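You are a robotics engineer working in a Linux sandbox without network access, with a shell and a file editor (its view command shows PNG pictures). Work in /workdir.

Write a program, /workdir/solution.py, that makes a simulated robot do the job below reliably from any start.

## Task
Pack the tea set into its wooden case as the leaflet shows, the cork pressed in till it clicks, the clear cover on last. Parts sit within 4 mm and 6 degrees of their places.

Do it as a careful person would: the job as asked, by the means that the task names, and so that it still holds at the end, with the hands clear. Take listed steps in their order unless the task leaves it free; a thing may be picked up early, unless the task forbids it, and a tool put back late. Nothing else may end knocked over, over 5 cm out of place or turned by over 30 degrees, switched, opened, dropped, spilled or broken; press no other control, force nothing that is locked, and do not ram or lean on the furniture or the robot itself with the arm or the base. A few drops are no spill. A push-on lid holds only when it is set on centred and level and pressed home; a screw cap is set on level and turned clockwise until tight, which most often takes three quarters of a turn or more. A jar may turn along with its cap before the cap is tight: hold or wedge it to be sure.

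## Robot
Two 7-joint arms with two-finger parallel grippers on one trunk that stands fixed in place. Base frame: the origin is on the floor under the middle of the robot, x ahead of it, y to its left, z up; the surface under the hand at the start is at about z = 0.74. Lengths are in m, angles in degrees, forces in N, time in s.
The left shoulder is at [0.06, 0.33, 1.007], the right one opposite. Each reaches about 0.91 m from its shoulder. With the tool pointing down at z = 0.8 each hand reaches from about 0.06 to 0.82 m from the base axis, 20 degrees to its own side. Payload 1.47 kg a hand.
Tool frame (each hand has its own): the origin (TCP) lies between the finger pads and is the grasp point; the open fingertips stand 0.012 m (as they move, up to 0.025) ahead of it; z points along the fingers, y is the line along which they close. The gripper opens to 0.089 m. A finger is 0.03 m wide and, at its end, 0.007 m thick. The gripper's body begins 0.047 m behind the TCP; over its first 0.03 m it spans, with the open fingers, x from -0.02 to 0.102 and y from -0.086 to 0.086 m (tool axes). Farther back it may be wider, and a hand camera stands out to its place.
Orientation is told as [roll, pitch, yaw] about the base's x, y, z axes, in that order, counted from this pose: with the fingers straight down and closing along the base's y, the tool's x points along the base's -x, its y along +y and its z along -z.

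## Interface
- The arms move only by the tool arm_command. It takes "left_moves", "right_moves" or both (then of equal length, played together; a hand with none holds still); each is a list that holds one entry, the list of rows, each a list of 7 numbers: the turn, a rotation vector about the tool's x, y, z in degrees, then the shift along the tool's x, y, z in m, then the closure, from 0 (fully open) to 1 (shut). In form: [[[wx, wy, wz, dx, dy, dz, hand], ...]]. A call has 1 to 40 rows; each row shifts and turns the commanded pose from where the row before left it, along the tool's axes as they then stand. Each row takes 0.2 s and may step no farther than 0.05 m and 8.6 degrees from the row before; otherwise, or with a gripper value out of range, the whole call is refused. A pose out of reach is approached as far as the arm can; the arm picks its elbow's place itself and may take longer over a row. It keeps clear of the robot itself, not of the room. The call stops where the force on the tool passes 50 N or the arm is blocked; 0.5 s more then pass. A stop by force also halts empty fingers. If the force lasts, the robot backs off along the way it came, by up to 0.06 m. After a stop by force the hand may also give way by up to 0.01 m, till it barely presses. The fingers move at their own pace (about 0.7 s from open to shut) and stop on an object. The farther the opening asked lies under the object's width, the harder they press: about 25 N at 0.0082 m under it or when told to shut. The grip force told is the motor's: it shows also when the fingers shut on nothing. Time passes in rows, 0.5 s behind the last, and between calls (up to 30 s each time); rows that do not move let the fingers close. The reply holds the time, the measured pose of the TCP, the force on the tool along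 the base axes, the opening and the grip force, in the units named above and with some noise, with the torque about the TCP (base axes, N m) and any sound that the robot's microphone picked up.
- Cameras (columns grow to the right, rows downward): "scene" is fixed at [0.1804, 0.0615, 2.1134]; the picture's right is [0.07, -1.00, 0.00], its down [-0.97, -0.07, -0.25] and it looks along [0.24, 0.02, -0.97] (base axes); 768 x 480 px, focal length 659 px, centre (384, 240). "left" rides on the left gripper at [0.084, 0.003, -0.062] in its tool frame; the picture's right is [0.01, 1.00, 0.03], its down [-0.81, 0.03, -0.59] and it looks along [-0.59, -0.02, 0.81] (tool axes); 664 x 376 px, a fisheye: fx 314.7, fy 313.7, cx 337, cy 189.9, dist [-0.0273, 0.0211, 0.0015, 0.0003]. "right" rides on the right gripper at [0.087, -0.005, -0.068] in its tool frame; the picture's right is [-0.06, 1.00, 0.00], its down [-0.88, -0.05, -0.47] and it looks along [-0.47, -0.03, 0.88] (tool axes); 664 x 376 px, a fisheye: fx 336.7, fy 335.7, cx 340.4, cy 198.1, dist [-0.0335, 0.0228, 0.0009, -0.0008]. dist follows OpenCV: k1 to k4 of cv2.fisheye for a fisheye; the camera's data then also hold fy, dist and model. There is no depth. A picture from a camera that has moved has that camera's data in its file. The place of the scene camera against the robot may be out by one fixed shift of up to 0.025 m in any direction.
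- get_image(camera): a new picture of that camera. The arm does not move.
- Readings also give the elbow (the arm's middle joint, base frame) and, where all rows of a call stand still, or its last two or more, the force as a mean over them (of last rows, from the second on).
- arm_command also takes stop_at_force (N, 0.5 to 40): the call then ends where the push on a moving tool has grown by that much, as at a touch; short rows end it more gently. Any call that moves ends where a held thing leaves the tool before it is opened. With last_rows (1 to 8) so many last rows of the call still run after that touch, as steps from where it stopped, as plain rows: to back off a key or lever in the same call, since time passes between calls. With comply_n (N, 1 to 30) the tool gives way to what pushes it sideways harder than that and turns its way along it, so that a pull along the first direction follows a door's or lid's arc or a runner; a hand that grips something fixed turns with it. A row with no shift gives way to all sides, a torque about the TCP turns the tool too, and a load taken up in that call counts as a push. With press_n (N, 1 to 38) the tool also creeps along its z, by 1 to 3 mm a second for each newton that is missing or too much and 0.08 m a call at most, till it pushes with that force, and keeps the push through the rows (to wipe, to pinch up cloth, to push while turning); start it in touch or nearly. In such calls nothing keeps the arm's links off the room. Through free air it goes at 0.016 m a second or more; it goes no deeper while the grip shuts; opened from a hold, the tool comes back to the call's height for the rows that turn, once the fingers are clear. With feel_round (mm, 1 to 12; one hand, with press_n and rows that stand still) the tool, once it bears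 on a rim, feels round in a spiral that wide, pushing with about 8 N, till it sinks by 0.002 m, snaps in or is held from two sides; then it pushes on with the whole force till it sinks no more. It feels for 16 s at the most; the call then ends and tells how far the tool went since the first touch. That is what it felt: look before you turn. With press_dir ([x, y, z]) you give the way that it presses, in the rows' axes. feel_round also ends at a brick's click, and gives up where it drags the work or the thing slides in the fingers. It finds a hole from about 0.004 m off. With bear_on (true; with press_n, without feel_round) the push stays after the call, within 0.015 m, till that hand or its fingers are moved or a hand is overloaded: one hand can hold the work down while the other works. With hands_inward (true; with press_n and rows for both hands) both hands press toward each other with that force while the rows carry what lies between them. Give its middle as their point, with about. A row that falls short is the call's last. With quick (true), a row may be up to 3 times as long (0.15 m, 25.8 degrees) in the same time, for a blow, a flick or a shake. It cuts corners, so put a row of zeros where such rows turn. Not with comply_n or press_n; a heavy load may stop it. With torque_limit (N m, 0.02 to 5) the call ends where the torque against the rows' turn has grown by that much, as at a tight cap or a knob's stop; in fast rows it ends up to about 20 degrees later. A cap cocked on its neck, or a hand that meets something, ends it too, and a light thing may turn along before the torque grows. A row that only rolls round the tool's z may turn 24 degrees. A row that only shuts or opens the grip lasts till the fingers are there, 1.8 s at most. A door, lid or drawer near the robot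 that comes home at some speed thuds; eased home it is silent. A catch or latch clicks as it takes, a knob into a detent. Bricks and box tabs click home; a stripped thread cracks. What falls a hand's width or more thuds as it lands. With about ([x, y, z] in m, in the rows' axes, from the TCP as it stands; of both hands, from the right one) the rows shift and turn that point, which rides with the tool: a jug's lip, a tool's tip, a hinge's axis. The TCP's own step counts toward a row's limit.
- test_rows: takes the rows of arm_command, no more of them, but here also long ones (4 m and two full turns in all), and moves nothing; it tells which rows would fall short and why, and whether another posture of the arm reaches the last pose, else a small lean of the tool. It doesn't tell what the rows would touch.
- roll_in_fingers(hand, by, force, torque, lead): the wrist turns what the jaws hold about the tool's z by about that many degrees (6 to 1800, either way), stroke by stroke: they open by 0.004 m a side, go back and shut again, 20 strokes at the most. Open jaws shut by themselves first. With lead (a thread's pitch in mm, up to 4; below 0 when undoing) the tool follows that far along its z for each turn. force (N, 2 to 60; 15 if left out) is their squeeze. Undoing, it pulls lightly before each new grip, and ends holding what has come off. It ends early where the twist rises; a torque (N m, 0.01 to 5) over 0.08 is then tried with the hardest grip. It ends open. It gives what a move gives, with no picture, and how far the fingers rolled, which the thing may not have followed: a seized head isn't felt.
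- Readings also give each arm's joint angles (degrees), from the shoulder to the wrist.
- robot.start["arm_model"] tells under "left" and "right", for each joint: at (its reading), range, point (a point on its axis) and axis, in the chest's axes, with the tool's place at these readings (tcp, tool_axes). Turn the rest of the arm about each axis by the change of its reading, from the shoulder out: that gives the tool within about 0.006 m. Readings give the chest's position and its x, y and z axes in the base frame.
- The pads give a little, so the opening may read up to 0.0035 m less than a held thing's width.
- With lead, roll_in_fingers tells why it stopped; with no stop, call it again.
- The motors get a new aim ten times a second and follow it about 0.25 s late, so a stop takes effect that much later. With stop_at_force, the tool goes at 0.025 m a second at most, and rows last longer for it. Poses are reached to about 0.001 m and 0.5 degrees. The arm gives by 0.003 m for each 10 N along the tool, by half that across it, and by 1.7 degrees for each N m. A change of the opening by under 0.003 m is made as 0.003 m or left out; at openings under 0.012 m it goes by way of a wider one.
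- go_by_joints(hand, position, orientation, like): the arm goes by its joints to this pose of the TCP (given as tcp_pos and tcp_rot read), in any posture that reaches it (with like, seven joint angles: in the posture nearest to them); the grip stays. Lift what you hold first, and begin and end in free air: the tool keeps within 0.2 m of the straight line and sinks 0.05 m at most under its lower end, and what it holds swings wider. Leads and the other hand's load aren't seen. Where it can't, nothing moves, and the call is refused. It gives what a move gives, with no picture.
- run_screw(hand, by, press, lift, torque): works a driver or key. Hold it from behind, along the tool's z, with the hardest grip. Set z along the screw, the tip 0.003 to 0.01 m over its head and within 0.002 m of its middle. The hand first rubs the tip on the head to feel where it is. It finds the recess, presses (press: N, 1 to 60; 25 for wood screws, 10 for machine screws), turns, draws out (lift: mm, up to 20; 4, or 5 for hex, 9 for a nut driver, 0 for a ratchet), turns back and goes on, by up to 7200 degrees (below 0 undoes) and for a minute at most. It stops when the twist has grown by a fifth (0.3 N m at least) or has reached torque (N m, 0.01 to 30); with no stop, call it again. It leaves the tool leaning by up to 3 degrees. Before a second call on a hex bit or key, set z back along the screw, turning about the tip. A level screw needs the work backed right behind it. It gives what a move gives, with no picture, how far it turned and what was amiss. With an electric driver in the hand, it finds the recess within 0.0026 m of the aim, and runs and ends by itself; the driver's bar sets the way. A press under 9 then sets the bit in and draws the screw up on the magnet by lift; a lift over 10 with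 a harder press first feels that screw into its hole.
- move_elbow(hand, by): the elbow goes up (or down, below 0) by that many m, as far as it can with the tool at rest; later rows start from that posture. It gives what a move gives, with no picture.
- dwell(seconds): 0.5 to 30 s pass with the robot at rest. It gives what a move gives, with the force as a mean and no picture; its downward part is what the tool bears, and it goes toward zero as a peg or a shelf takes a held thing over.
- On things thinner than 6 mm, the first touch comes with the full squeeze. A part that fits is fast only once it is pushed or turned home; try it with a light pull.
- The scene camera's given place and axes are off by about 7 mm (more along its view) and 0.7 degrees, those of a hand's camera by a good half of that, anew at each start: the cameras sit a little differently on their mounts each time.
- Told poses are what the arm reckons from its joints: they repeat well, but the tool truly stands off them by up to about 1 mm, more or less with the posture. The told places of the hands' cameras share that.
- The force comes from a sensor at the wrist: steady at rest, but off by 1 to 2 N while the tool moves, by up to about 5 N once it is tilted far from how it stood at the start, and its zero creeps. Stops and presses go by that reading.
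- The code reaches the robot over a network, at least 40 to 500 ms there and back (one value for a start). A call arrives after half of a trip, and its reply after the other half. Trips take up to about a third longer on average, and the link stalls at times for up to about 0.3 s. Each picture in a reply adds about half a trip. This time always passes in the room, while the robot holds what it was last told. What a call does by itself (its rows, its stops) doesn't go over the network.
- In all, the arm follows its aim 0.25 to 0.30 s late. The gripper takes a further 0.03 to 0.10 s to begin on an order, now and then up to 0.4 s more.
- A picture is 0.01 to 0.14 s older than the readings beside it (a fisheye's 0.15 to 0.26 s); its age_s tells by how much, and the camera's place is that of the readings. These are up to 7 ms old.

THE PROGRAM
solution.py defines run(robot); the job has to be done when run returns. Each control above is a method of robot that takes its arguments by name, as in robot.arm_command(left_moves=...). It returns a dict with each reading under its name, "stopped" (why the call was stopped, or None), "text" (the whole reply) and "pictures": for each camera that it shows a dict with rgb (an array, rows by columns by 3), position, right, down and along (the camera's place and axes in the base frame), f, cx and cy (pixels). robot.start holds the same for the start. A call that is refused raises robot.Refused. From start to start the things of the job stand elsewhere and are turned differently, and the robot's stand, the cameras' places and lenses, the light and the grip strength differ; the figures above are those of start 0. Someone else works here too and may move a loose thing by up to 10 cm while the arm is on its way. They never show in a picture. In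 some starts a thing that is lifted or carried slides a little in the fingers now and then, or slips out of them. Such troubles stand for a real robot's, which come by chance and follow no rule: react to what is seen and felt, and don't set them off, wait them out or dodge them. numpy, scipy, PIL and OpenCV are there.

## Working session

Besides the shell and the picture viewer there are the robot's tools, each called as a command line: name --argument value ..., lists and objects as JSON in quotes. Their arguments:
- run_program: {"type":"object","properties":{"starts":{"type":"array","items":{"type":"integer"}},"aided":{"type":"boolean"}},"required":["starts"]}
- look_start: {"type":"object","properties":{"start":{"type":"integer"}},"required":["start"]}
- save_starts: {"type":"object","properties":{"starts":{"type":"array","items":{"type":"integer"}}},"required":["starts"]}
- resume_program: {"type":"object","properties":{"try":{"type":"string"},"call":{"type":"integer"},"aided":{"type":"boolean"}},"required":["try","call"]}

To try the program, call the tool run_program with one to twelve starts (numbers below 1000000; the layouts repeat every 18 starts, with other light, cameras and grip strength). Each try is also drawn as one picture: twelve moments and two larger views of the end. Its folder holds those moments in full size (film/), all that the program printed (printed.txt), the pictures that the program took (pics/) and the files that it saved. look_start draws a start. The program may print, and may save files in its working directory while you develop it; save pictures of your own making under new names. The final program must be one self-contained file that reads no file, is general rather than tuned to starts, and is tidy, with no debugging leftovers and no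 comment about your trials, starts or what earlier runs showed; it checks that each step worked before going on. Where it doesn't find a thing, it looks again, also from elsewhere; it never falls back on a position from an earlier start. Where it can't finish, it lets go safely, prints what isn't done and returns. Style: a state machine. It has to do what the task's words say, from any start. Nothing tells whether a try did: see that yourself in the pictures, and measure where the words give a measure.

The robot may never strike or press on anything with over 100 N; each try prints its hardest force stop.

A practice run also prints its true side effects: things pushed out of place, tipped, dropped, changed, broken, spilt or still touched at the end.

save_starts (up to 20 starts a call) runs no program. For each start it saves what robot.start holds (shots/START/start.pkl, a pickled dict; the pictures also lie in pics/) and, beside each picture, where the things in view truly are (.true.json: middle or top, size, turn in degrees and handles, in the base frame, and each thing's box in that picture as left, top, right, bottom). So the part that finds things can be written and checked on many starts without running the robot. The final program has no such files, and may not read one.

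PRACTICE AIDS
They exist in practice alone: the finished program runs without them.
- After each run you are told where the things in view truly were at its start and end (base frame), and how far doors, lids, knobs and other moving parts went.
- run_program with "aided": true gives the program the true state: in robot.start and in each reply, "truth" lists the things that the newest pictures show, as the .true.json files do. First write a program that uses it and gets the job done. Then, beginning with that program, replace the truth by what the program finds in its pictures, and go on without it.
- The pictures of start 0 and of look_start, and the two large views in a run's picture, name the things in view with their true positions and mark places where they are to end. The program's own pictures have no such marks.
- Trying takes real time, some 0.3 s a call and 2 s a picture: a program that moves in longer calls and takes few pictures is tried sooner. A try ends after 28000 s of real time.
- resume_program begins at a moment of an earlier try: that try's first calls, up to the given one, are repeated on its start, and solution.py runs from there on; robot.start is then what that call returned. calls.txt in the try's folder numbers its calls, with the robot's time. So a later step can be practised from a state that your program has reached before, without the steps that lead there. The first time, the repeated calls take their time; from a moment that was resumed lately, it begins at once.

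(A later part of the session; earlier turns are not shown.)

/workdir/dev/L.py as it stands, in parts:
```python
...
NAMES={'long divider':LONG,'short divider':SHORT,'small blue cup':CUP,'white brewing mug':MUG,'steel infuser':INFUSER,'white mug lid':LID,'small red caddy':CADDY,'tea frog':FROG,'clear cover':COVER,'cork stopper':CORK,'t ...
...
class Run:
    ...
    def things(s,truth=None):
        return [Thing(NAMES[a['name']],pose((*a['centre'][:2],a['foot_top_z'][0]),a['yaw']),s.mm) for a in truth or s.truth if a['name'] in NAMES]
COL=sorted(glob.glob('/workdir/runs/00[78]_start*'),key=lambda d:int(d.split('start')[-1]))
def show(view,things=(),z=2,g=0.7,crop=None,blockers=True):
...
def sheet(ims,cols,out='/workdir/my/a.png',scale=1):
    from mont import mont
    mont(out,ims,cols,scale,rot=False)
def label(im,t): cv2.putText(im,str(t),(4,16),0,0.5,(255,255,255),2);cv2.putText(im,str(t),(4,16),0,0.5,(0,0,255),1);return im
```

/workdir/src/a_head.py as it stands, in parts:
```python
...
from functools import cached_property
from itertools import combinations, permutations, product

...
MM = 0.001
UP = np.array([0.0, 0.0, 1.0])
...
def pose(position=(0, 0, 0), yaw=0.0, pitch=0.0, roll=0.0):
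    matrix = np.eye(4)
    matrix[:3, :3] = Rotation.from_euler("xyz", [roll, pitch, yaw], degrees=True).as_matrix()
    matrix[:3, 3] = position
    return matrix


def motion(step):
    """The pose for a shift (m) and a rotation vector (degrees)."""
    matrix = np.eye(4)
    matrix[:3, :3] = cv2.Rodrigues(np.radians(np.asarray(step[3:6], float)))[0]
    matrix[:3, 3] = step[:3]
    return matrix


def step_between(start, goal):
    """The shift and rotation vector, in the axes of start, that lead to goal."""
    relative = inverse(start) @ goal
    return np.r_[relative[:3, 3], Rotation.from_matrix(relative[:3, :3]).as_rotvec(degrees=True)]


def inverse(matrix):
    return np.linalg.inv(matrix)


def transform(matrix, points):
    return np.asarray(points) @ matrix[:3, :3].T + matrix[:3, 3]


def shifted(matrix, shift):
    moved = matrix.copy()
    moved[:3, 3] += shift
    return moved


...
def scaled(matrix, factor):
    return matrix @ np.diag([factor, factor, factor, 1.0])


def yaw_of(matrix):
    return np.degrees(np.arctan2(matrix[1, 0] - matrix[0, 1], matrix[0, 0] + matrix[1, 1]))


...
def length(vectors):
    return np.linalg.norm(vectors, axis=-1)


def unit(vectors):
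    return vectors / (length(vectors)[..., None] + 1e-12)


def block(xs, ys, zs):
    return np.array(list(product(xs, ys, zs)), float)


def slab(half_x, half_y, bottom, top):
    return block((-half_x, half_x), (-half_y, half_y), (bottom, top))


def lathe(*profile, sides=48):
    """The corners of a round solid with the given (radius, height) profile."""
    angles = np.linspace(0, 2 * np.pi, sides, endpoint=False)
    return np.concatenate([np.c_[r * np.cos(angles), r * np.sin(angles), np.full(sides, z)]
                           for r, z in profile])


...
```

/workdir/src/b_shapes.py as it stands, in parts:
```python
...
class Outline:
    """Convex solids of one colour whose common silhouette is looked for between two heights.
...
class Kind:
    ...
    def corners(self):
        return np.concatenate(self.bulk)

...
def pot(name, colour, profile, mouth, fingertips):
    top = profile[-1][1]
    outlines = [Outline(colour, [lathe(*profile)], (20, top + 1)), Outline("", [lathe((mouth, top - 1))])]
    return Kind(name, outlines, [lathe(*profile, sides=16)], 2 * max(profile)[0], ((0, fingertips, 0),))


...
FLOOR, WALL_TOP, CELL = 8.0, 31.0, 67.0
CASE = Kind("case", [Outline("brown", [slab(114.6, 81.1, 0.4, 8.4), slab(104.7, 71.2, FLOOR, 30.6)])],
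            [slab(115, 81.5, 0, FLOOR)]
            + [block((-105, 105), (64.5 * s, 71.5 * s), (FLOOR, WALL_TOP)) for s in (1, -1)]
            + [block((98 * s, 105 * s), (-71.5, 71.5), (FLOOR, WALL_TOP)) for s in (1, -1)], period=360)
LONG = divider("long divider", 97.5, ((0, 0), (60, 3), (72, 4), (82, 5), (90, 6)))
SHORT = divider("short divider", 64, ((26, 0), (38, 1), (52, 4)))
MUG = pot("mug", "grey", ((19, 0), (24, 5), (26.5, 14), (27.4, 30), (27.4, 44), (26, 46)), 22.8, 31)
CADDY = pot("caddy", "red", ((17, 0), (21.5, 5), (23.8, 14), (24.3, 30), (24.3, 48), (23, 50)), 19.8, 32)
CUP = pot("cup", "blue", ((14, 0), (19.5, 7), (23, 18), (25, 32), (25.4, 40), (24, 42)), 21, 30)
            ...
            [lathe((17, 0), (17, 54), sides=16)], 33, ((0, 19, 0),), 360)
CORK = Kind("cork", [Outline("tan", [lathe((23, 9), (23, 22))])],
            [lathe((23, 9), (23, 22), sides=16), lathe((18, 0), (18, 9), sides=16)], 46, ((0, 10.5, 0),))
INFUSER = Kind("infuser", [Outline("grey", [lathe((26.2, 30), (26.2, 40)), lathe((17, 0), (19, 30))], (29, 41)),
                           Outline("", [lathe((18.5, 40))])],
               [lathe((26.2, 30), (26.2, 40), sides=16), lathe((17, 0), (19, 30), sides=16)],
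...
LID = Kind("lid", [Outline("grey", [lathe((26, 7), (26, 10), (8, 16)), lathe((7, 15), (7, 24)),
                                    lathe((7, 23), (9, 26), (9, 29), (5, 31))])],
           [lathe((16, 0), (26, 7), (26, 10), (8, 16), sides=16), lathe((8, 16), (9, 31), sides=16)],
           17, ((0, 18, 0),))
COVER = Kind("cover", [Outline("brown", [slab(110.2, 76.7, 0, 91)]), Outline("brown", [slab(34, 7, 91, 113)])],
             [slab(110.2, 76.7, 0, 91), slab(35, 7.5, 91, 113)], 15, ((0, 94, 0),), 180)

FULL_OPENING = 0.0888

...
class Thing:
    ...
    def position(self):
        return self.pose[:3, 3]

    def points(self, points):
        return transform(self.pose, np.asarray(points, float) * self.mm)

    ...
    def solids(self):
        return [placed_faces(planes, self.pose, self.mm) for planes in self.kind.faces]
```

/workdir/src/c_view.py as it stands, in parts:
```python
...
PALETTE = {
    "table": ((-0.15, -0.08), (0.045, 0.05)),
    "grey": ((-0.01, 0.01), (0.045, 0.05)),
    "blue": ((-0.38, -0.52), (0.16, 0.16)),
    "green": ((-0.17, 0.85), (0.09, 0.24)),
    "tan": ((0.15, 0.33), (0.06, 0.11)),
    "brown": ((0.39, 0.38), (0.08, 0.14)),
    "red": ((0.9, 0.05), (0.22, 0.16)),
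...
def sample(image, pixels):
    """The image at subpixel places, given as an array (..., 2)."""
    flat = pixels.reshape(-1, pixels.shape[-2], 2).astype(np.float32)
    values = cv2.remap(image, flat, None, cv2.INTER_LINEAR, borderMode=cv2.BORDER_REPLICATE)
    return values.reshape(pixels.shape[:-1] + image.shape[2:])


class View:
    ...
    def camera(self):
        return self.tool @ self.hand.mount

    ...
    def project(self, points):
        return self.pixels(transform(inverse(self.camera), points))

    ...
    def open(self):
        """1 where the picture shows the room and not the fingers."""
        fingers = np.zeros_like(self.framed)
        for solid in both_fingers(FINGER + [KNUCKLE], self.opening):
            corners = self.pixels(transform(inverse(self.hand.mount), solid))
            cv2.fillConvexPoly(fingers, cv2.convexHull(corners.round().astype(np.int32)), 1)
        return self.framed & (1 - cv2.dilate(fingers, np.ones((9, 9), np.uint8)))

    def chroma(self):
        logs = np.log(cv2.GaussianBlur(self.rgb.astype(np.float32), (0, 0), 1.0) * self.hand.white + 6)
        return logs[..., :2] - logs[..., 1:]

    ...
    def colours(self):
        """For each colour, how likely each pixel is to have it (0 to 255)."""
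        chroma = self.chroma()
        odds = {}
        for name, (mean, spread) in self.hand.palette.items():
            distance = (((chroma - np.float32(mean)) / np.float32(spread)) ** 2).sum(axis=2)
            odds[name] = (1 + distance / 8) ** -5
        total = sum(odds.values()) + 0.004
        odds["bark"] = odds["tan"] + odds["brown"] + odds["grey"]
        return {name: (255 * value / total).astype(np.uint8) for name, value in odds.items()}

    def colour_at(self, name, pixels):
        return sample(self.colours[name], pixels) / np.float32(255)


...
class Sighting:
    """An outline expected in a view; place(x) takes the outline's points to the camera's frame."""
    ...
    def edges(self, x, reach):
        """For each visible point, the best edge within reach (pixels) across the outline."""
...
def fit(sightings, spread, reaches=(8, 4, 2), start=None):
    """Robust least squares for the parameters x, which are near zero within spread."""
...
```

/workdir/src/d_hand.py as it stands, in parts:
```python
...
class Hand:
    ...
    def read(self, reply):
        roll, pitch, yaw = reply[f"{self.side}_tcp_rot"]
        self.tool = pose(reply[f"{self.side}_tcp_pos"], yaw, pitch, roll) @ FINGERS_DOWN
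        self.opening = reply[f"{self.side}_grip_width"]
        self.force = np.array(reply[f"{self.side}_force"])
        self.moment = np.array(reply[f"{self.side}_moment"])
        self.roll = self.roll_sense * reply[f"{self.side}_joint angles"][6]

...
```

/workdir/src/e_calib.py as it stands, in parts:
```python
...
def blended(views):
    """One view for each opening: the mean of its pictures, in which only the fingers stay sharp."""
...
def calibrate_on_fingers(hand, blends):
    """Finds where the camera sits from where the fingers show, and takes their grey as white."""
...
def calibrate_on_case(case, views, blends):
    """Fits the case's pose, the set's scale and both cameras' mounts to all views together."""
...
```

View /workdir/my/a.png

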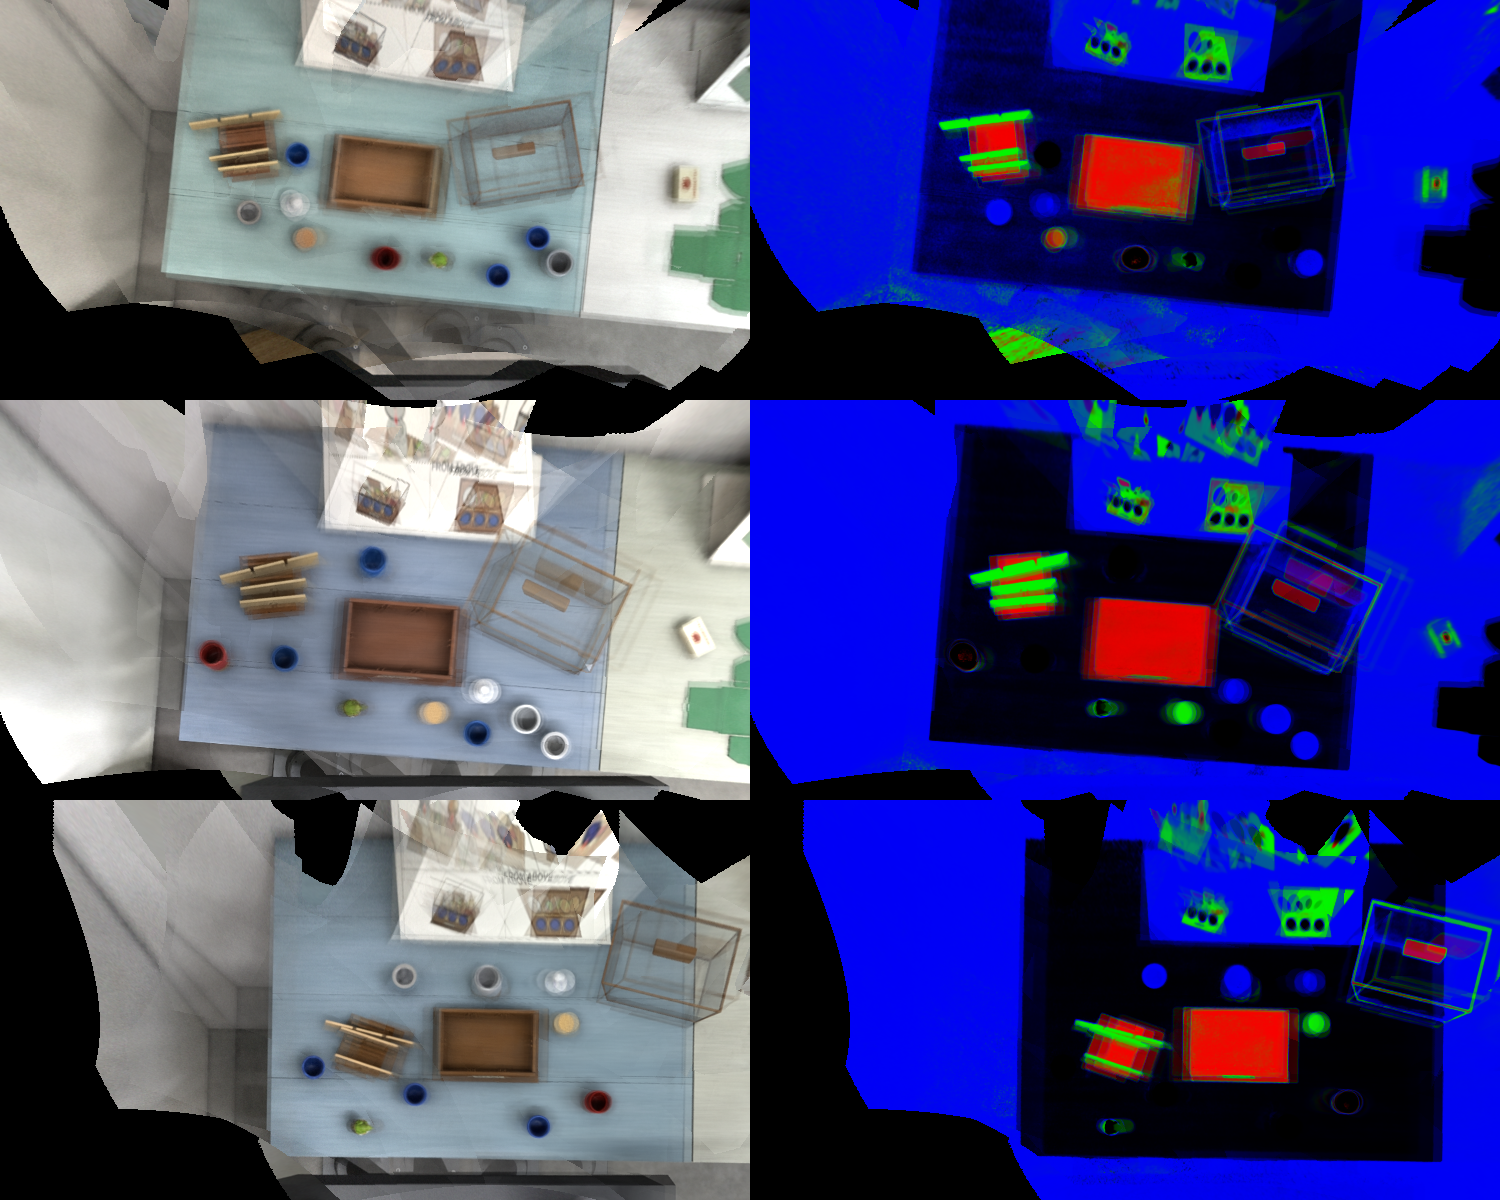

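```bash
cd /workdir/dev && cat >> L.py <<'E'
def calibrated(d):
    """Run with mounts and white from a cached truth-started calibration"""
    r=Run(d);f=r.dir+'/cal.pkl'
    if not os.path.exists(f):
        V=r.views('survey')+r.views('case')
        B={h:blended([v for v in V if v.hand is h]) for h in r.hands.values()}
        for h in B: calibrate_on_fingers(h,B[h])
        case=[t for t in r.things() if t.kind is CASE][0]
        calibrate_on_case(case,V,B)
        pickle.dump(({k:(h.mount,h.white) for k,h in r.hands.items()},case.pose,case.mm),open(f,'wb'))
    m,p,mm=pickle.load(open(f,'rb'))
    for k,h in r.hands.items(): h.mount,h.white=m[k]
    r.case=Thing(CASE,p,mm)
    if 'learn_table' in globals():
        for h in r.hands.values(): learn_table(h,[v for v in r.views('survey') if v.hand is h],r.case)
    return r
E
cat >> ../src/e_calib.py <<'E'
def learn_table(hand, views, case):
    """Takes the table's colour from what surrounds the case."""
    ring = case.points(lathe((150, 0), (175, 0), (200, 0)))
    seen = [sample(view.chroma(), pixels)[sample(view.open, pixels) > 0]
            for view in views for pixels in [view.project(ring)]]
    hand.palette["table"] = (np.median(np.concatenate(seen), axis=0), PALETTE["table"][1])
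    for view in views:
        vars(view).pop("colours", None)


E
cat > t3.py <<'E'
from L import *
kinds=[globals()[k] for k in sys.argv[1].split(',')]
ims=[]
for d in [COL[i] for i in eval(sys.argv[2])]:
    r=calibrated(d)
    for k in kinds:
      for v in r.views('part'):
        if NAMES[v.shot['tag'][5:]] is not k: continue
        T=r.things(v.shot['truth']);T=[t for t in T if t.kind is k]
        if not T: continue
        t=min(T,key=lambda t:length(t.position-v.tool[:3,3]))
        S=[Sighting(v,o,lambda x:inverse(v.camera)@scaled(shifted(t.pose,(*x,0)),t.mm)) for o in k.outlines]
        f=fit(S,(.005,.005));print(r.n,k.name,f.x*1000,'%.2f'%f.support,f.count)
        t.pose=shifted(t.pose,(*f.x,0))
        ims.append(label(show(v,[t],z=2.6,crop=(380,400)),f'{r.n} {k.name}'));break
sheet(ims,len(kinds))
E
python3 t3.py MUG,INFUSER,LID,CORK "(1,3,4)"
```

```text
1 mug [-0.498 -1.7  ] 0.93 94
1 infuser [2.65  0.104] 0.55 58
1 lid [ 2.895 -0.884] 0.85 70
1 cork [-0.481 -0.442] 0.94 80
3 mug [ 0.486 -0.133] 0.92 98
3 infuser [ 0.777 -0.962] 0.54 61
3 lid [ 1.981 -1.448] 0.96 82
3 cork [0.307 0.217] 0.96 80
4 mug [1.197 1.132] 0.88 92
4 infuser [0.119 0.434] 0.53 59
4 lid [ 0.408 -0.205] 0.98 82
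4 cork [-0.276  1.897] 0.56 49
```

View /workdir/my/a.png

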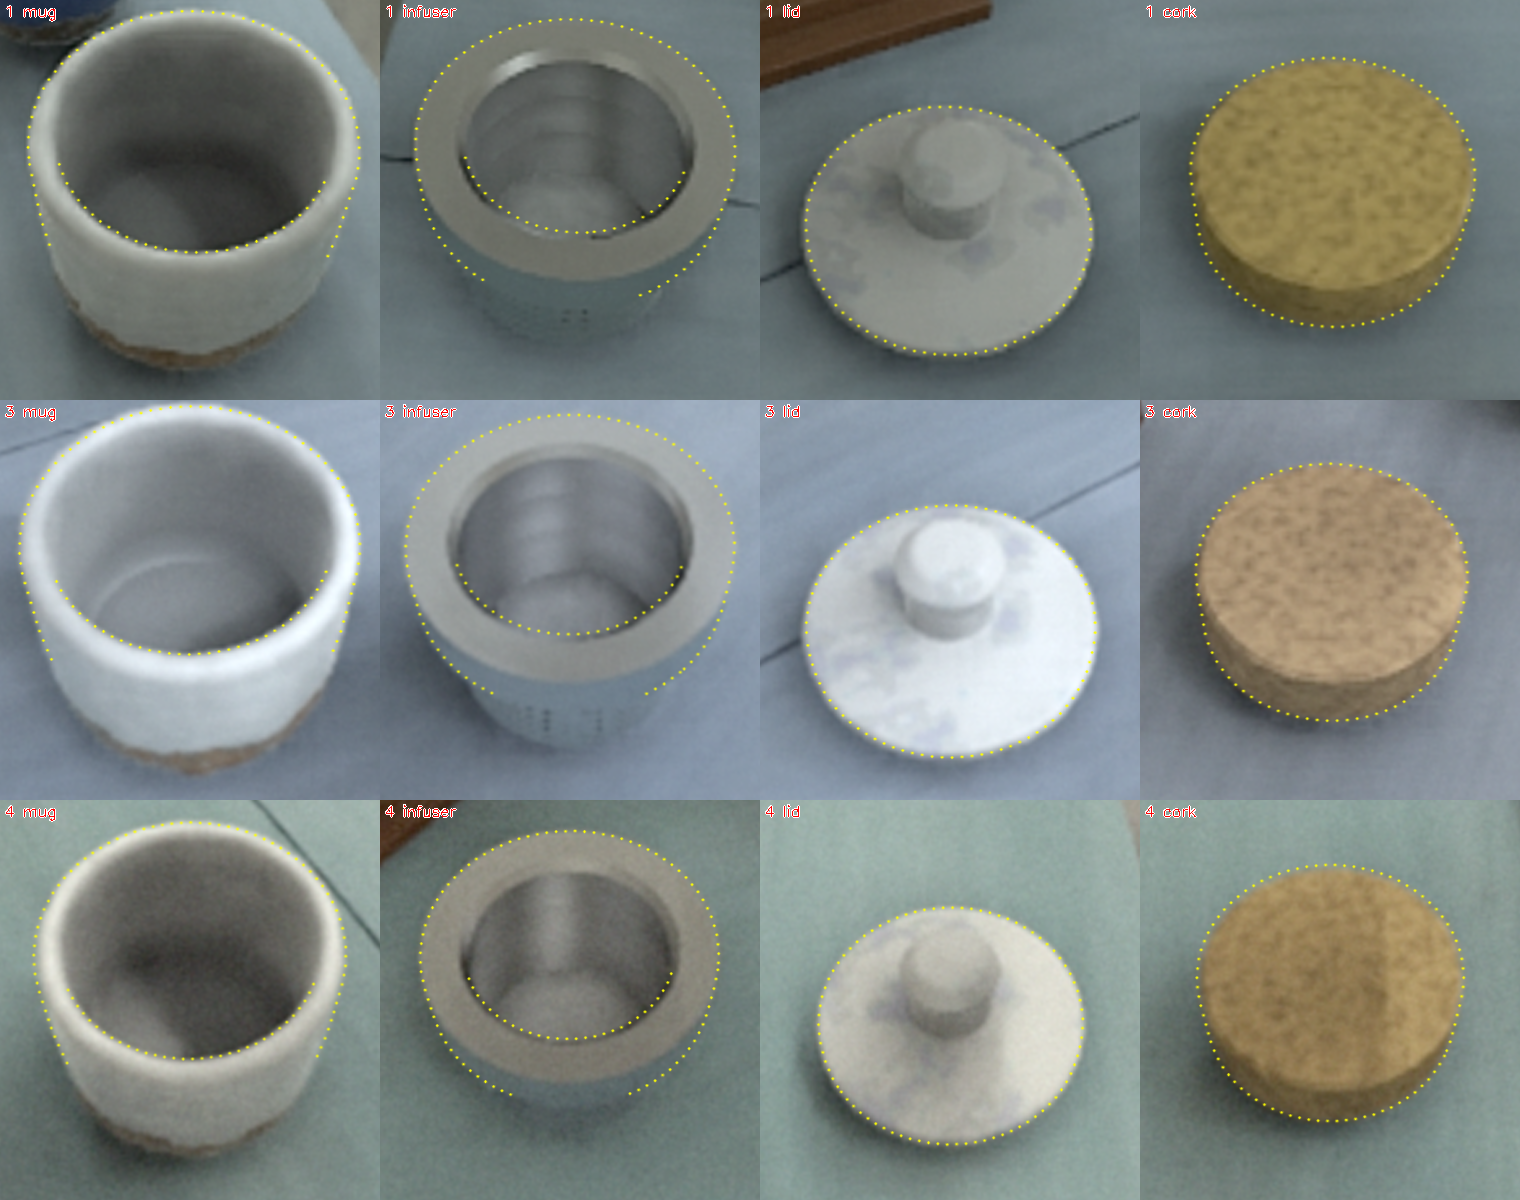

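```bash
cd /workdir && python3 - <<'E'
import re
p='src/b_shapes.py';s=open(p).read()
s=s.replace('''[Outline("grey", [lathe((26.2, 30), (26.2, 40)), lathe((17, 0), (19, 30))], (29, 41)),
                           Outline("", [lathe((18.5, 40))])],''','''[Outline("grey", [lathe((26.1, 39.5))]), Outline("", [lathe((19, 39.5))])],''')
s=s.replace('CORK = Kind("cork", [Outline("tan"','CORK = Kind("cork", [Outline("wood"')
open(p,'w').write(s)
p='src/c_view.py';s=open(p).read()
s=s.replace('''        odds["bark"] = odds["tan"] + odds["brown"] + odds["grey"]
''','''        odds["wood"] = odds["tan"] + odds["brown"]
        odds["bark"] = odds["wood"] + odds["grey"]
''')
open(p,'w').write(s)
E
cd dev && cat > t4.py <<'E'
from L import *
R={}
for d in COL:
    r=calibrated(d);V=r.views('')
    for v0 in [v for v in V if v.shot['tag'].startswith('part')]:
        k=NAMES[v0.shot['tag'][5:]]
        if k in (LONG,SHORT,COVER): continue
        T=[t for t in r.things(v0.shot['truth']) if t.kind is k]
        if not T: continue
        t=min(T,key=lambda t:length(t.position-v0.tool[:3,3]));t.pose[2,3]=r.case.position[2]
        U=[v for v in V if length(v.camera[:3,3]-t.position)<0.42 and any(u.kind is k and length((u.position-t.position)[:2])<0.0015 for u in r.things(v.shot['truth'] or [dict(name='')]))]
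        bl=[s for u in r.things() if length(u.position-t.position)>0.03 and (u.kind is not k or k is CUP) for s in u.solids()]
        def pl(v,i): return lambda x:inverse(v.camera)@scaled(shifted(t.pose,(x[0],x[1],x[2+2*i])),t.mm)@np.diag([1+x[3+2*i],1+x[3+2*i],1,1])
        S=[Sighting(v,o,pl(v,i),bl) for i,o in enumerate(k.outlines) for v in U]
        f=fit(S,(.005,.005,.004,.05,.004,.05),(6,4,2,2))
        R.setdefault(k.name,[]).append(np.r_[f.x*(1000,1000,1000,25,1000,20),f.support,len(U)])
for k,a in R.items(): print(k,len(a),'\n  ',np.median(a,0).round(2),'\n  ',np.std(a,0).round(2))
E
python3 t4.py
```

```text
cup 45 
   [ 0.13 -0.14 -0.93 -0.76 -0.44 -0.15  0.92 17.  ] 
   [0.63 0.55 1.62 0.12 1.68 0.25 0.08 3.79]
infuser 15 
   [ 0.41 -0.19  0.42  0.16  0.57  0.47  0.98 18.  ] 
   [0.66 0.44 1.68 0.06 1.69 0.25 0.09 5.18]
lid 15 
   [ 0.19 -0.2   1.2  -0.32  0.    0.    0.83 15.  ] 
   [0.51 0.73 1.79 0.16 0.   0.   0.12 5.35]
caddy 15 
   [-0.01 -0.51 -0.05 -0.37  0.49  0.26  0.96 16.  ] 
   [0.68 0.52 1.76 0.12 1.74 0.23 0.09 3.94]
frog 15 
   [ 0.21  0.08  1.25  0.39  0.    0.    0.91 20.  ] 
   [0.6  0.56 2.09 0.19 0.   0.   0.1  5.33]
cork 15 
   [-0.   -0.43 -1.05 -0.16  0.    0.    0.94 17.  ] 
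   [0.59 0.57 1.64 0.06 0.   0.   0.07 3.36]
mug 15 
   [ 0.26 -0.26  0.15 -0.15  0.29  0.28  0.9  16.  ] 
   [0.63 0.43 1.71 0.18 1.59 0.24 0.08 3.87]
```

```bash
cd /workdir/dev && python3 -c "
from L import *
for d in COL:
    r=calibrated(d);true=[t for t in r.things() if t.kind is CASE][0]
    print(r.n,step_between(true.pose,r.case.pose)[[0,1,2,5]]*(1000,1000,1000,1),'%.3f %.3f'%(r.mm*1000,r.case.mm*1000))
"
```

```text
0 [-0.824  2.528  6.616  0.135] 0.946 0.869
1 [-0.782  2.286 -0.535  0.344] 1.076 1.057
2 [ 0.579 -0.066  0.741  0.347] 0.926 0.926
3 [-0.666  0.134  0.508  0.457] 1.030 1.031
4 [-0.092  0.617 -0.007 -0.023] 1.035 1.037
5 [-0.02  -0.825  0.546  0.392] 1.071 1.071
6 [-0.584 -0.66  -0.748  0.339] 1.038 1.039
7 [-0.061 -0.422  1.147 -0.156] 1.028 1.027
8 [ 0.077  0.069  0.531 -0.107] 0.986 0.985
9 [-0.982  0.472  1.111 -0.205] 0.970 0.972
10 [0.116 0.216 0.625 0.292] 1.082 1.083
11 [ 0.264 -0.59   0.933 -0.43 ] 0.973 0.973
12 [ 0.019 -0.47   1.026  0.022] 0.961 0.961
14 [ 0.376 -0.116  0.35  -0.097] 0.944 0.945
17 [0.644 0.259 1.264 0.095] 0.924 0.923
```

```bash
cd /workdir/dev && cat > t5.py <<'E'
from L import *
ims=[]
for d in COL[:2]:
    r=Run(d);V=r.views('survey')+r.views('case')
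    B={h:blended([v for v in V if v.hand is h]) for h in r.hands.values()}
    for h in B: calibrate_on_fingers(h,B[h]);print(r.n,h.side,step_between(h.told_mount,h.mount)*np.r_[[1000]*3,[1]*3],h.white)
    case=[t for t in r.things() if t.kind is CASE][0]
    for v in (V[3],V[10],V[8]):
        s=Sighting(v,CASE.outlines[0],lambda x:inverse(v.camera)@scaled(case.pose,case.mm))
        P,px,n,tr=s.edges(0,16);im=show(v,[case],z=1)[::-1,::-1].copy()
        for p,w in zip(px,tr): cv2.circle(im,tuple(p.round().astype(int)),1,(0,0,255) if w>0.2 else (255,0,0),-1)
        ims.append(im[::-1,::-1].copy())
sheet(ims,3,scale=0.9)
E
python3 t5.py
```

```text
0 left [-0.548  1.519 -1.869  0.112  0.274  0.26 ] [1.123 0.996 0.905]
0 right [-3.08   5.414  1.494 -0.182  0.409  0.319] [0.938 0.998 1.074]
1 left [ 1.698  1.831 -3.071  0.041 -0.022  0.462] [0.988 0.969 1.047]
1 right [ 1.111  2.21  -0.916 -0.047 -0.196  0.144] [0.944 0.984 1.081]
```

View /workdir/my/a.png

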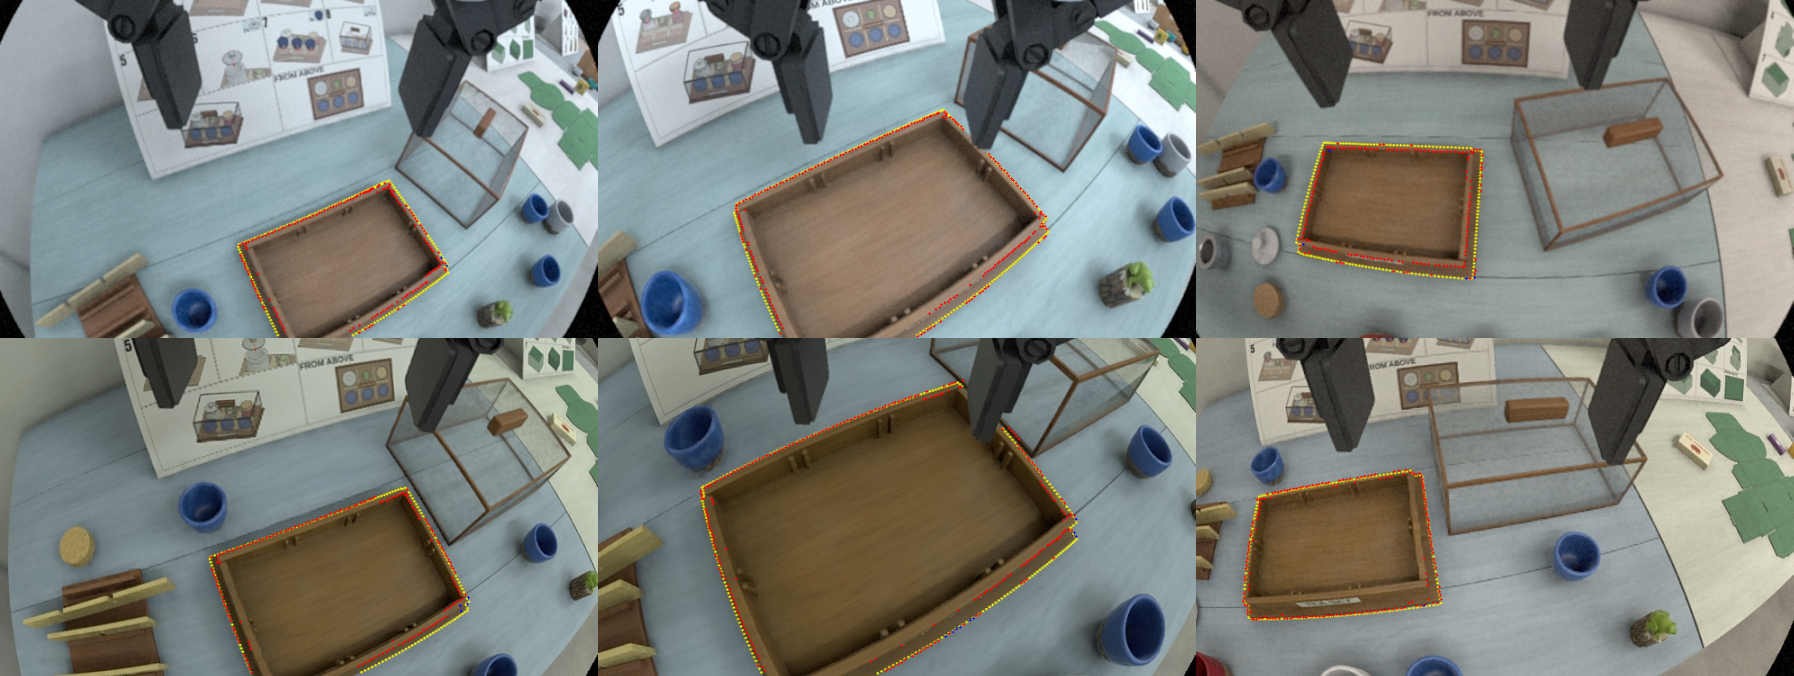

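```bash
cd /workdir && sed -i 's/CASE = Kind("case", \[Outline("brown"/CASE = Kind("case", [Outline("wood"/; s/COVER = Kind("cover", \[Outline("brown", \(.*\)Outline("brown"/COVER = Kind("cover", [Outline("wood", \1Outline("wood"/' src/b_shapes.py && rm runs/*/cal.pkl && cd dev && cat > t6.py <<'E'
from L import *
for d in COL:
    r=calibrated(d);true=[t for t in r.things() if t.kind is CASE][0];V=r.views('survey')
    o='%2d %s %.2f'%(r.n,(step_between(true.pose,r.case.pose)[[0,1,2,5]]*(1000,1000,1000,1)).round(1),(r.case.mm/r.mm-1)*100)
    def ch(P):
        a=[np.c_[sample(v.chroma(),px),sample(v.rgb,px).mean(1)][sample(v.open,px)>0] for v in V for px in [v.project(P)] if length(v.camera[:3,3]-P[0])<0.45]
        m=np.median(np.concatenate(a),0);return '%.2f,%.2f,%3d'%tuple(m)
    T={t.kind:t for t in r.things()}
    o+=' case '+ch(T[CASE].points(block(range(-80,81,10),range(-50,51,10),(10,))))
    o+=' long '+ch(T[LONG].points(block(range(-90,91,3),(0,),(28,))))
    o+=' side '+ch(T[LONG].points(block(range(-90,91,3),(0,),(18,))))
    o+=' cork '+ch(T[CORK].points(lathe((10,22))))
    o+=' handle '+ch(T[COVER].points(block(range(-30,31,3),(0,),(105,))))
    o+=' lid '+ch(T[LID].points(lathe((18,12))))
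    o+=' table '+ch(T[CASE].points(lathe((170,0))))
    print(o)
E
python3 t6.py; python3 t4.py
```

```text
 0 [ 0.4 -0.2  0.2  0.2] 0.19 case 0.33,0.33, 81 long 0.14,0.29,130 side 0.15,0.32, 91 cork 0.29,0.33, 97 handle 0.39,0.37, 71 lid 0.03,0.01,150 table -0.15,-0.03,110
 1 [-0.1 -0.4  0.4  0.4] 0.17 case 0.29,0.51, 52 long 0.11,0.49,113 side 0.12,0.52, 76 cork 0.17,0.59, 97 handle 0.32,0.39, 63 lid -0.03,-0.02,127 table -0.12,-0.10,104
 2 [ 0.6 -0.   0.7  0.3] 0.04 case 0.36,0.27, 69 long 0.13,0.31,132 side 0.16,0.33, 85 cork 0.15,0.40,119 handle 0.40,0.36, 72 lid -0.00,-0.00,167 table -0.17,0.00,113
 3 [-0.7  0.1  0.5  0.5] 0.13 case 0.36,0.18, 64 long 0.13,0.23,126 side 0.14,0.25, 81 cork 0.19,0.35,138 handle 0.36,0.59, 81 lid 0.00,-0.01,190 table -0.09,-0.12,111
 4 [-0.1  0.6  0.  -0. ] 0.12 case 0.35,0.45, 71 long 0.13,0.33,145 side 0.14,0.38,105 cork 0.18,0.43,108 handle 0.39,0.52, 52 lid 0.02,-0.01,174 table -0.17,-0.04, 98
 5 [-0.  -0.8  0.5  0.4] -0.04 case 0.43,0.38, 76 long 0.12,0.26,115 side 0.15,0.34, 84 cork 0.23,0.43,115 handle 0.43,0.47, 75 lid 0.00,-0.02,173 table -0.11,-0.08, 96
 6 [-0.6 -0.7 -0.7  0.3] 0.07 case 0.40,0.35, 68 long 0.12,0.42,132 side 0.14,0.48, 63 cork 0.18,0.45,130 handle 0.42,0.25, 94 lid -0.01,-0.01,194 table -0.18,-0.01,139
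 7 [-0.1 -0.4  1.2 -0.2] -0.02 case 0.33,0.33, 78 long 0.13,0.27,144 side 0.14,0.31,114 cork 0.18,0.37,143 handle 0.36,0.28, 92 lid 0.00,-0.05,153 table -0.15,-0.04,105
 8 [ 0.1  0.1  0.5 -0.1] -0.09 case 0.44,0.34, 50 long 0.13,0.33,107 side 0.15,0.41, 72 cork 0.20,0.46, 91 handle 0.38,0.23, 63 lid -0.01,-0.02,134 table -0.12,-0.09, 89
 9 [-1.   0.5  1.1 -0.2] 0.13 case 0.40,0.21, 68 long 0.11,0.30,131 side 0.14,0.32, 81 cork 0.21,0.45,110 handle 0.33,0.30, 83 lid -0.02,0.00,169 table -0.18,0.00,137
10 [-0.3  0.5  1.5  0.3] 0.05 case 0.28,0.45, 55 long 0.12,0.21,102 side 0.14,0.23, 68 cork 0.25,0.38,103 handle 0.38,0.45, 58 lid -0.02,-0.04,151 table -0.08,-0.08,108
11 [ 0.2 -0.6  1.  -0.4] 0.04 case 0.35,0.35, 70 long 0.18,0.39,137 side 0.18,0.44, 73 cork 0.23,0.37,124 handle 0.41,0.42, 87 lid -0.01,-0.00,202 table -0.17,-0.07,127
12 [-0.  -0.5  1.   0. ] -0.04 case 0.32,0.26, 70 long 0.14,0.16,132 side 0.17,0.19, 85 cork 0.25,0.30, 96 handle 0.33,0.39, 76 lid -0.00,-0.04,162 table -0.14,-0.10, 99
14 [ 0.4 -0.1  0.3 -0.1] 0.08 case 0.46,0.22, 62 long 0.10,0.23,139 side 0.13,0.25, 98 cork 0.23,0.36,109 handle 0.40,0.22, 68 lid -0.01,-0.01,157 table -0.19,-0.00, 96
17 [0.6 0.2 1.2 0.1] -0.04 case 0.33,0.40, 55 long 0.16,0.26,145 side 0.18,0.28, 91 cork 0.18,0.39,127 handle 0.31,0.41, 59 lid -0.00,-0.01,172 table -0.13,-0.06,108
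cup 45 
   [ 0.15 -0.16 -0.9  -0.75 -0.52 -0.15  0.93 17.  ] 
   [0.55 0.51 0.47 0.1  0.48 0.2  0.05 3.79]
infuser 15 
   [ 0.42 -0.19  0.44  0.16  0.69  0.44  0.98 18.  ] 
   [0.67 0.44 0.37 0.06 0.4  0.25 0.05 5.18]
lid 15 
   [ 0.13 -0.06  1.2  -0.32  0.    0.    0.83 15.  ] 
   [0.45 0.51 0.76 0.14 0.   0.   0.08 5.35]
caddy 15 
   [ 0.27 -0.4  -0.09 -0.37  0.27  0.23  0.96 16.  ] 
   [0.69 0.5  0.43 0.08 0.46 0.17 0.06 3.94]
frog 15 
   [ 0.31  0.07  1.29  0.4   0.    0.    0.93 20.  ] 
   [0.47 0.4  0.57 0.17 0.   0.   0.04 5.33]
cork 15 
   [ 0.   -0.4  -1.01 -0.16  0.    0.    0.94 17.  ] 
   [0.59 0.57 0.46 0.06 0.   0.   0.06 3.36]
mug 15 
   [ 0.31 -0.16  0.15 -0.16  0.27  0.32  0.9  16.  ] 
   [0.5  0.43 0.93 0.15 0.47 0.22 0.04 3.87]
```

```bash
cd /workdir && python3 - <<'E'
p='src/b_shapes.py';s=open(p).read()
a=s.index('MUG = pot');b=s.index('COVER = Kind')
s=s[:a]+'''MUG = pot("mug", "grey", ((19, 0), (24, 5), (26.3, 14), (27.2, 30), (27.2, 44), (25.8, 46)), (23.2, 45.3), 31)
CADDY = pot("caddy", "red", ((17, 0), (21.2, 5), (23.5, 14), (24, 30), (24, 48), (22.7, 50)), (20, 49.3), 32)
CUP = pot("cup", "blue", ((14, 0), (19, 6), (22.3, 17), (24.3, 31), (24.7, 39), (23.3, 41.1)), (20.8, 40.5), 30)
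FROG = Kind("frog", [Outline("bark", [lathe((16.8, 1.3), (16.8, 33))], (-1, 28))],
            [lathe((17, 0), (17, 54), sides=16)], 33.5, ((0, 19, 0),), 360)
CORK = Kind("cork", [Outline("wood", [lathe((22.85, 8), (22.85, 21))])],
            [lathe((23, 8), (23, 22), sides=16), lathe((18, 0), (18, 8), sides=16)], 46, ((0, 10.5, 0),))
INFUSER = Kind("infuser", [Outline("grey", [lathe((26.25, 39.9))]), Outline("", [lathe((19.4, 40.2))])],
               [lathe((26.2, 30), (26.2, 40), sides=16), lathe((17, 0), (19, 30), sides=16)],
               52.5, ((0, 31, 0),))
LID = Kind("lid", [Outline("grey", [lathe((25.7, 8.2), (25.7, 11.2), (8, 16)), lathe((7, 15), (7, 24)),
                                    lathe((7, 23), (9, 26), (9, 29), (5, 31))])],
           [lathe((16, 0), (26, 8), (26, 11), (8, 16), sides=16), lathe((8, 16), (9, 31), sides=16)],
           17, ((0, 18, 0),))
'''+s[b:]
s=s.replace('Outline("", [lathe((mouth, top - 1))])','Outline("", [lathe(mouth)])')
s=s.replace('''FULL_OPENING = 0.0888''','''LEAFLET = Kind("leaflet", [], [np.r_[block((-225, 225), (-10, 200), (0,)), block((-225, 225), (175, 200), (275,))]])

FULL_OPENING = 0.0888''').replace('''180)

LEAFLET''','''180)
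LEAFLET''')
open(p,'w').write(s)
p='src/c_view.py';s=open(p).read()
s=s.replace('"tan": ((0.15, 0.33), (0.06, 0.11))','"tan": ((0.14, 0.34), (0.055, 0.14))').replace('"brown": ((0.39, 0.38), (0.08, 0.14))','"brown": ((0.35, 0.36), (0.08, 0.18))')
open(p,'w').write(s)
E
cat > src/f_find.py <<'E'
# ---------------------------------------------------------------- finding the things

class Chart:
    """Top-down maps of a patch of the table, merged from several views."""

    def __init__(self, views, centre, halves, step):
        self.views, self.step = views, step
        axes = [np.arange(middle - half, middle + half, step) for middle, half in zip(centre, halves)]
        self.places = np.float32(np.dstack(np.meshgrid(*axes, [0], indexing="ij")))

    def layer(self, z, colour, steepness=4):
        """How much of a colour shows at height z, and where anything shows at all."""
        points, total, weight = self.places + UP * z, 0, 0
        for view in self.views:
            pixels = view.project(points)
            share = sample(view.open, pixels) * unit(view.camera[:3, 3] - points)[..., 2] ** steepness
            total, weight = total + share * view.colour_at(colour, pixels), weight + share
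        return np.float32(total / (weight + 1e-12)), np.float32(weight > 0)

    def contrast(self, layer, corners, yaw=0.0, gap=2 * MM, band=8 * MM, filled=True):
        """At each place, how much more colour lies within a footprint than in a band around it."""
        cells = transform(pose(yaw=yaw), corners)[:, 1::-1] / self.step
        half = int(np.abs(cells).max() + (gap + band) / self.step) + 2
        inside = np.zeros((2 * half + 1,) * 2, np.uint8)
        hull = cv2.convexHull(np.int32(np.round(cells + half)))
        cv2.drawContours(inside, [hull], 0, 1, cv2.FILLED if filled else 1)
        away = cv2.distanceTransform(1 - inside, cv2.DIST_L2, 5) * self.step
        means = []
        for mask in (np.float32(inside), np.float32((away > gap) & (away <= gap + band))):
            colour, seen = (cv2.filter2D(image, -1, mask / mask.sum(), borderType=cv2.BORDER_CONSTANT)
                            for image in layer)
            means.append(colour / np.maximum(seen, 0.6))
        return means[0] - means[1]

    def peaks(self, scores, yaws, z, apart=0.03):
        """The poses and scores of the peaks in the score maps (one for each yaw), best first."""
        best, turn = np.max(scores, axis=0), np.argmax(scores, axis=0)
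        while best.max() > 0.15:
            cell = np.unravel_index(best.argmax(), best.shape)
            yield pose(self.places[cell] + UP * z, yaws[turn[cell]]), best[cell]
            best = best * (length(self.places - self.places[cell]) > apart)


def sightings_of(thing, views, others, place):
    """The thing's outlines in the views, where place(x, view) is its pose."""
    blockers = [solid for other in others if other is not thing and other.kind not in (COVER, LEAFLET)
                and length(other.position - thing.position) < 0.25 for solid in other.solids()]
    return [Sighting(view, outline, lambda x, view=view: inverse(view.camera) @ scaled(place(x, view), thing.mm), blockers)
            for view in views for outline in thing.kind.outlines]


def measure(thing, views, others, spread=(0.01, 0.01, 1e-5, 1e-3, 1e-3, 5), reaches=(10, 5, 3, 2)):
    """The pose that fits the thing's outlines in the views best, and the fit."""
    spread = np.array(spread) * (1, 1, 1, 1, 1, 1 if thing.kind.period == 180 or thing.kind is CASE else 1e-4)
    found = fit(sightings_of(thing, views, others, lambda x, view: thing.pose @ motion(x)), spread, reaches)
    return thing.pose @ motion(found.x), found


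def nearest_views(views, position, count=4):
    showing = [view for view in views if sample(view.open, view.project(position[None]))[0, 0]]
    return sorted(showing, key=lambda view: length(view.camera[:3, 3] - position))[:count]


def find_case(views, z):
    chart = Chart(views, (0.5, 0.1), (0.45, 0.75), 5 * MM)
    layer, yaws = chart.layer(z + 0.02, "wood"), np.arange(-180, 0, 3)
    found = []
    for mm in np.arange(0.86, 1.15, 0.04) * MM:
        scores = [chart.contrast(layer, slab(110, 77, 0, 0) * mm, yaw, 0, 15 * MM) for yaw in yaws]
        found += [(score, Thing(CASE, place, mm)) for place, score in islice(chart.peaks(scores, yaws, z), 1)]
    score, case = max(found, key=lambda entry: entry[0], default=(0, None))
    return case if score > 0.5 else None


def find_leaflet(views, case):
    chart = Chart(views, case.points((0, 260, 0)), (0.36, 0.36), 5 * MM)
    table, seen = chart.layer(case.position[2], "table")
    yaws = yaw_of(case.pose) + np.arange(-24, 25, 3)
    behind = length(chart.places[..., :2] - case.points((0, 220, 0))[:2]) < 0.15
    scores = [behind * chart.contrast((seen - table, seen), block((-0.21, 0.21), (0, 0.15), (0,)), yaw, 0, 20 * MM)
              for yaw in yaws]
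    return [Thing(LEAFLET, place, MM) for place, _ in islice(chart.peaks(scores, yaws, case.position[2]), 1)]


def spots(chart, kind, case):
    """Poses on the table where the chart shows something like a part of this kind."""
    z, mm = case.position[2], case.mm
    if kind is COVER:
        handle, frame = chart.layer(z + 106 * mm, "wood"), chart.layer(z + 90 * mm, "wood")
        yaws = np.arange(0, 180, 2)
        scores = [chart.contrast(handle, slab(35, 7, 0, 0) * mm, yaw, 4 * MM) / 2
                  + chart.contrast(frame, slab(109, 75.5, 0, 0) * mm, yaw, 4 * MM, filled=False) for yaw in yaws]
        return chart.peaks(scores, yaws, z)
    colour, radius, height = {FROG: ("green", 13, 44), LID: ("grey", 26, 11)}.get(kind, (kind.colour, kind.radius, kind.height))
    return chart.peaks([chart.contrast(chart.layer(z + height * mm, colour), lathe((radius * mm, 0)))], [0], z)


def find_parts(kinds, chart, case, known):
    """Things of the wanted kinds in the chart, apart from the known ones; the best fits win."""
    def crowded(thing, others):
        return any(other.kind is not LEAFLET and overlap(thing, other) for other in others)

    candidates = []
    for kind in set(kinds):
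        for place, score in islice(spots(chart, kind, case), 2 if kind is COVER else 6):
            thing = Thing(kind, place, case.mm)
            views = nearest_views(chart.views, thing.position)
            if views and not crowded(thing, known):
                thing.pose, found = measure(thing, views, known, reaches=(5, 3, 2))
                thing.dbg = (score, found.support)
                if found.support > 0.45:
                    candidates.append((found.support + min(score, 0.4), thing))
    wanted, parts = list(kinds), []
    for _, thing in sorted(candidates, key=lambda entry: -entry[0]):
        if thing.kind in wanted and not crowded(thing, parts):
            wanted.remove(thing.kind)
            parts.append(thing)
    find_parts.c = candidates
    return parts


def overlap(thing, other):
    """Whether the middle of either thing lies within the footprint of the other."""
    return any(np.all(np.abs(transform(inverse(b.pose), a.position)[:2]) < b.kind.corners[:, :2].max(axis=0) * b.mm + 0.005)
               for a, b in ((thing, other), (other, thing)))


E
sed -i 's/from itertools import combinations, permutations, product/from itertools import islice, product/' src/a_head.py
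cd dev && cat > t7.py <<'E'
from L import *
for d in COL:
    r=calibrated(d);V=r.views('survey');T=r.things();t0=time.time()
    c=find_case(V,0.74);e=step_between(r.case.pose,c.pose)
    o='%2d case %s %.2f %.1fs'%(r.n,(e[[0,1,5]]*(1000,1000,1)).round(),c.mm/r.mm,time.time()-t0)
    L=find_leaflet(V,r.case);lt=[a for a in r.truth if a['name']=='leaflet']
    if L and lt: o+=' leaf %s'%(step_between(L[0].pose,pose(lt[0]['centre'],lt[0]['yaw']))[[0,1,5]]*(1000,1000,1)).round()
    t0=time.time()
    P=find_parts([MUG,INFUSER,LID,CADDY,CORK,FROG,CUP,CUP,CUP,COVER],Chart(V,r.case.position,(0.4,0.65),2.5*MM),r.case,[r.case]+L)
    print(o,len(P),'%.1fs'%(time.time()-t0))
    def err(p): return min(length((t.position-p.position)[:2]) for t in T if t.kind is p.kind)*1000
    print('    ',' '.join('%s%s:%.0f/%.2f/%.2f'%('!!' if err(p)>5 else '',p.kind.name[:3],err(p),*p.dbg) for p in P if p.kind is not CUP or err(p)>3 or p.dbg[1]<0.8),'| lost',' '.join('%s/%.2f/%.2f'%(p.kind.name[:3],*p.dbg) for _,p in find_parts.c if p not in P and p.dbg[1]>0.5))
E
python3 t7.py
```

```text
Traceback (most recent call last):
  File "/workdir/dev/t7.py", line 9, in <module>
    P=find_parts([MUG,INFUSER,LID,CADDY,CORK,FROG,CUP,CUP,CUP,COVER],Chart(V,r.case.position,(0.4,0.65),2.5*MM),r.case,[r.case]+L)
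  File "/workdir/src/f_find.py", line 107, in find_parts
    views = nearest_views(chart.views, thing.position)
  File "/workdir/src/f_find.py", line 60, in nearest_views
    showing = [view for view in views if sample(view.open, view.project(position[None]))[0, 0]]
                                         ~~~~~~~~~~~~~~~~~~~~~~~~~~~~~~~~~~~~~~~~~~~~~~~^^^^^^
IndexError: too many indices for array: array is 1-dimensional, but 2 were indexed
```

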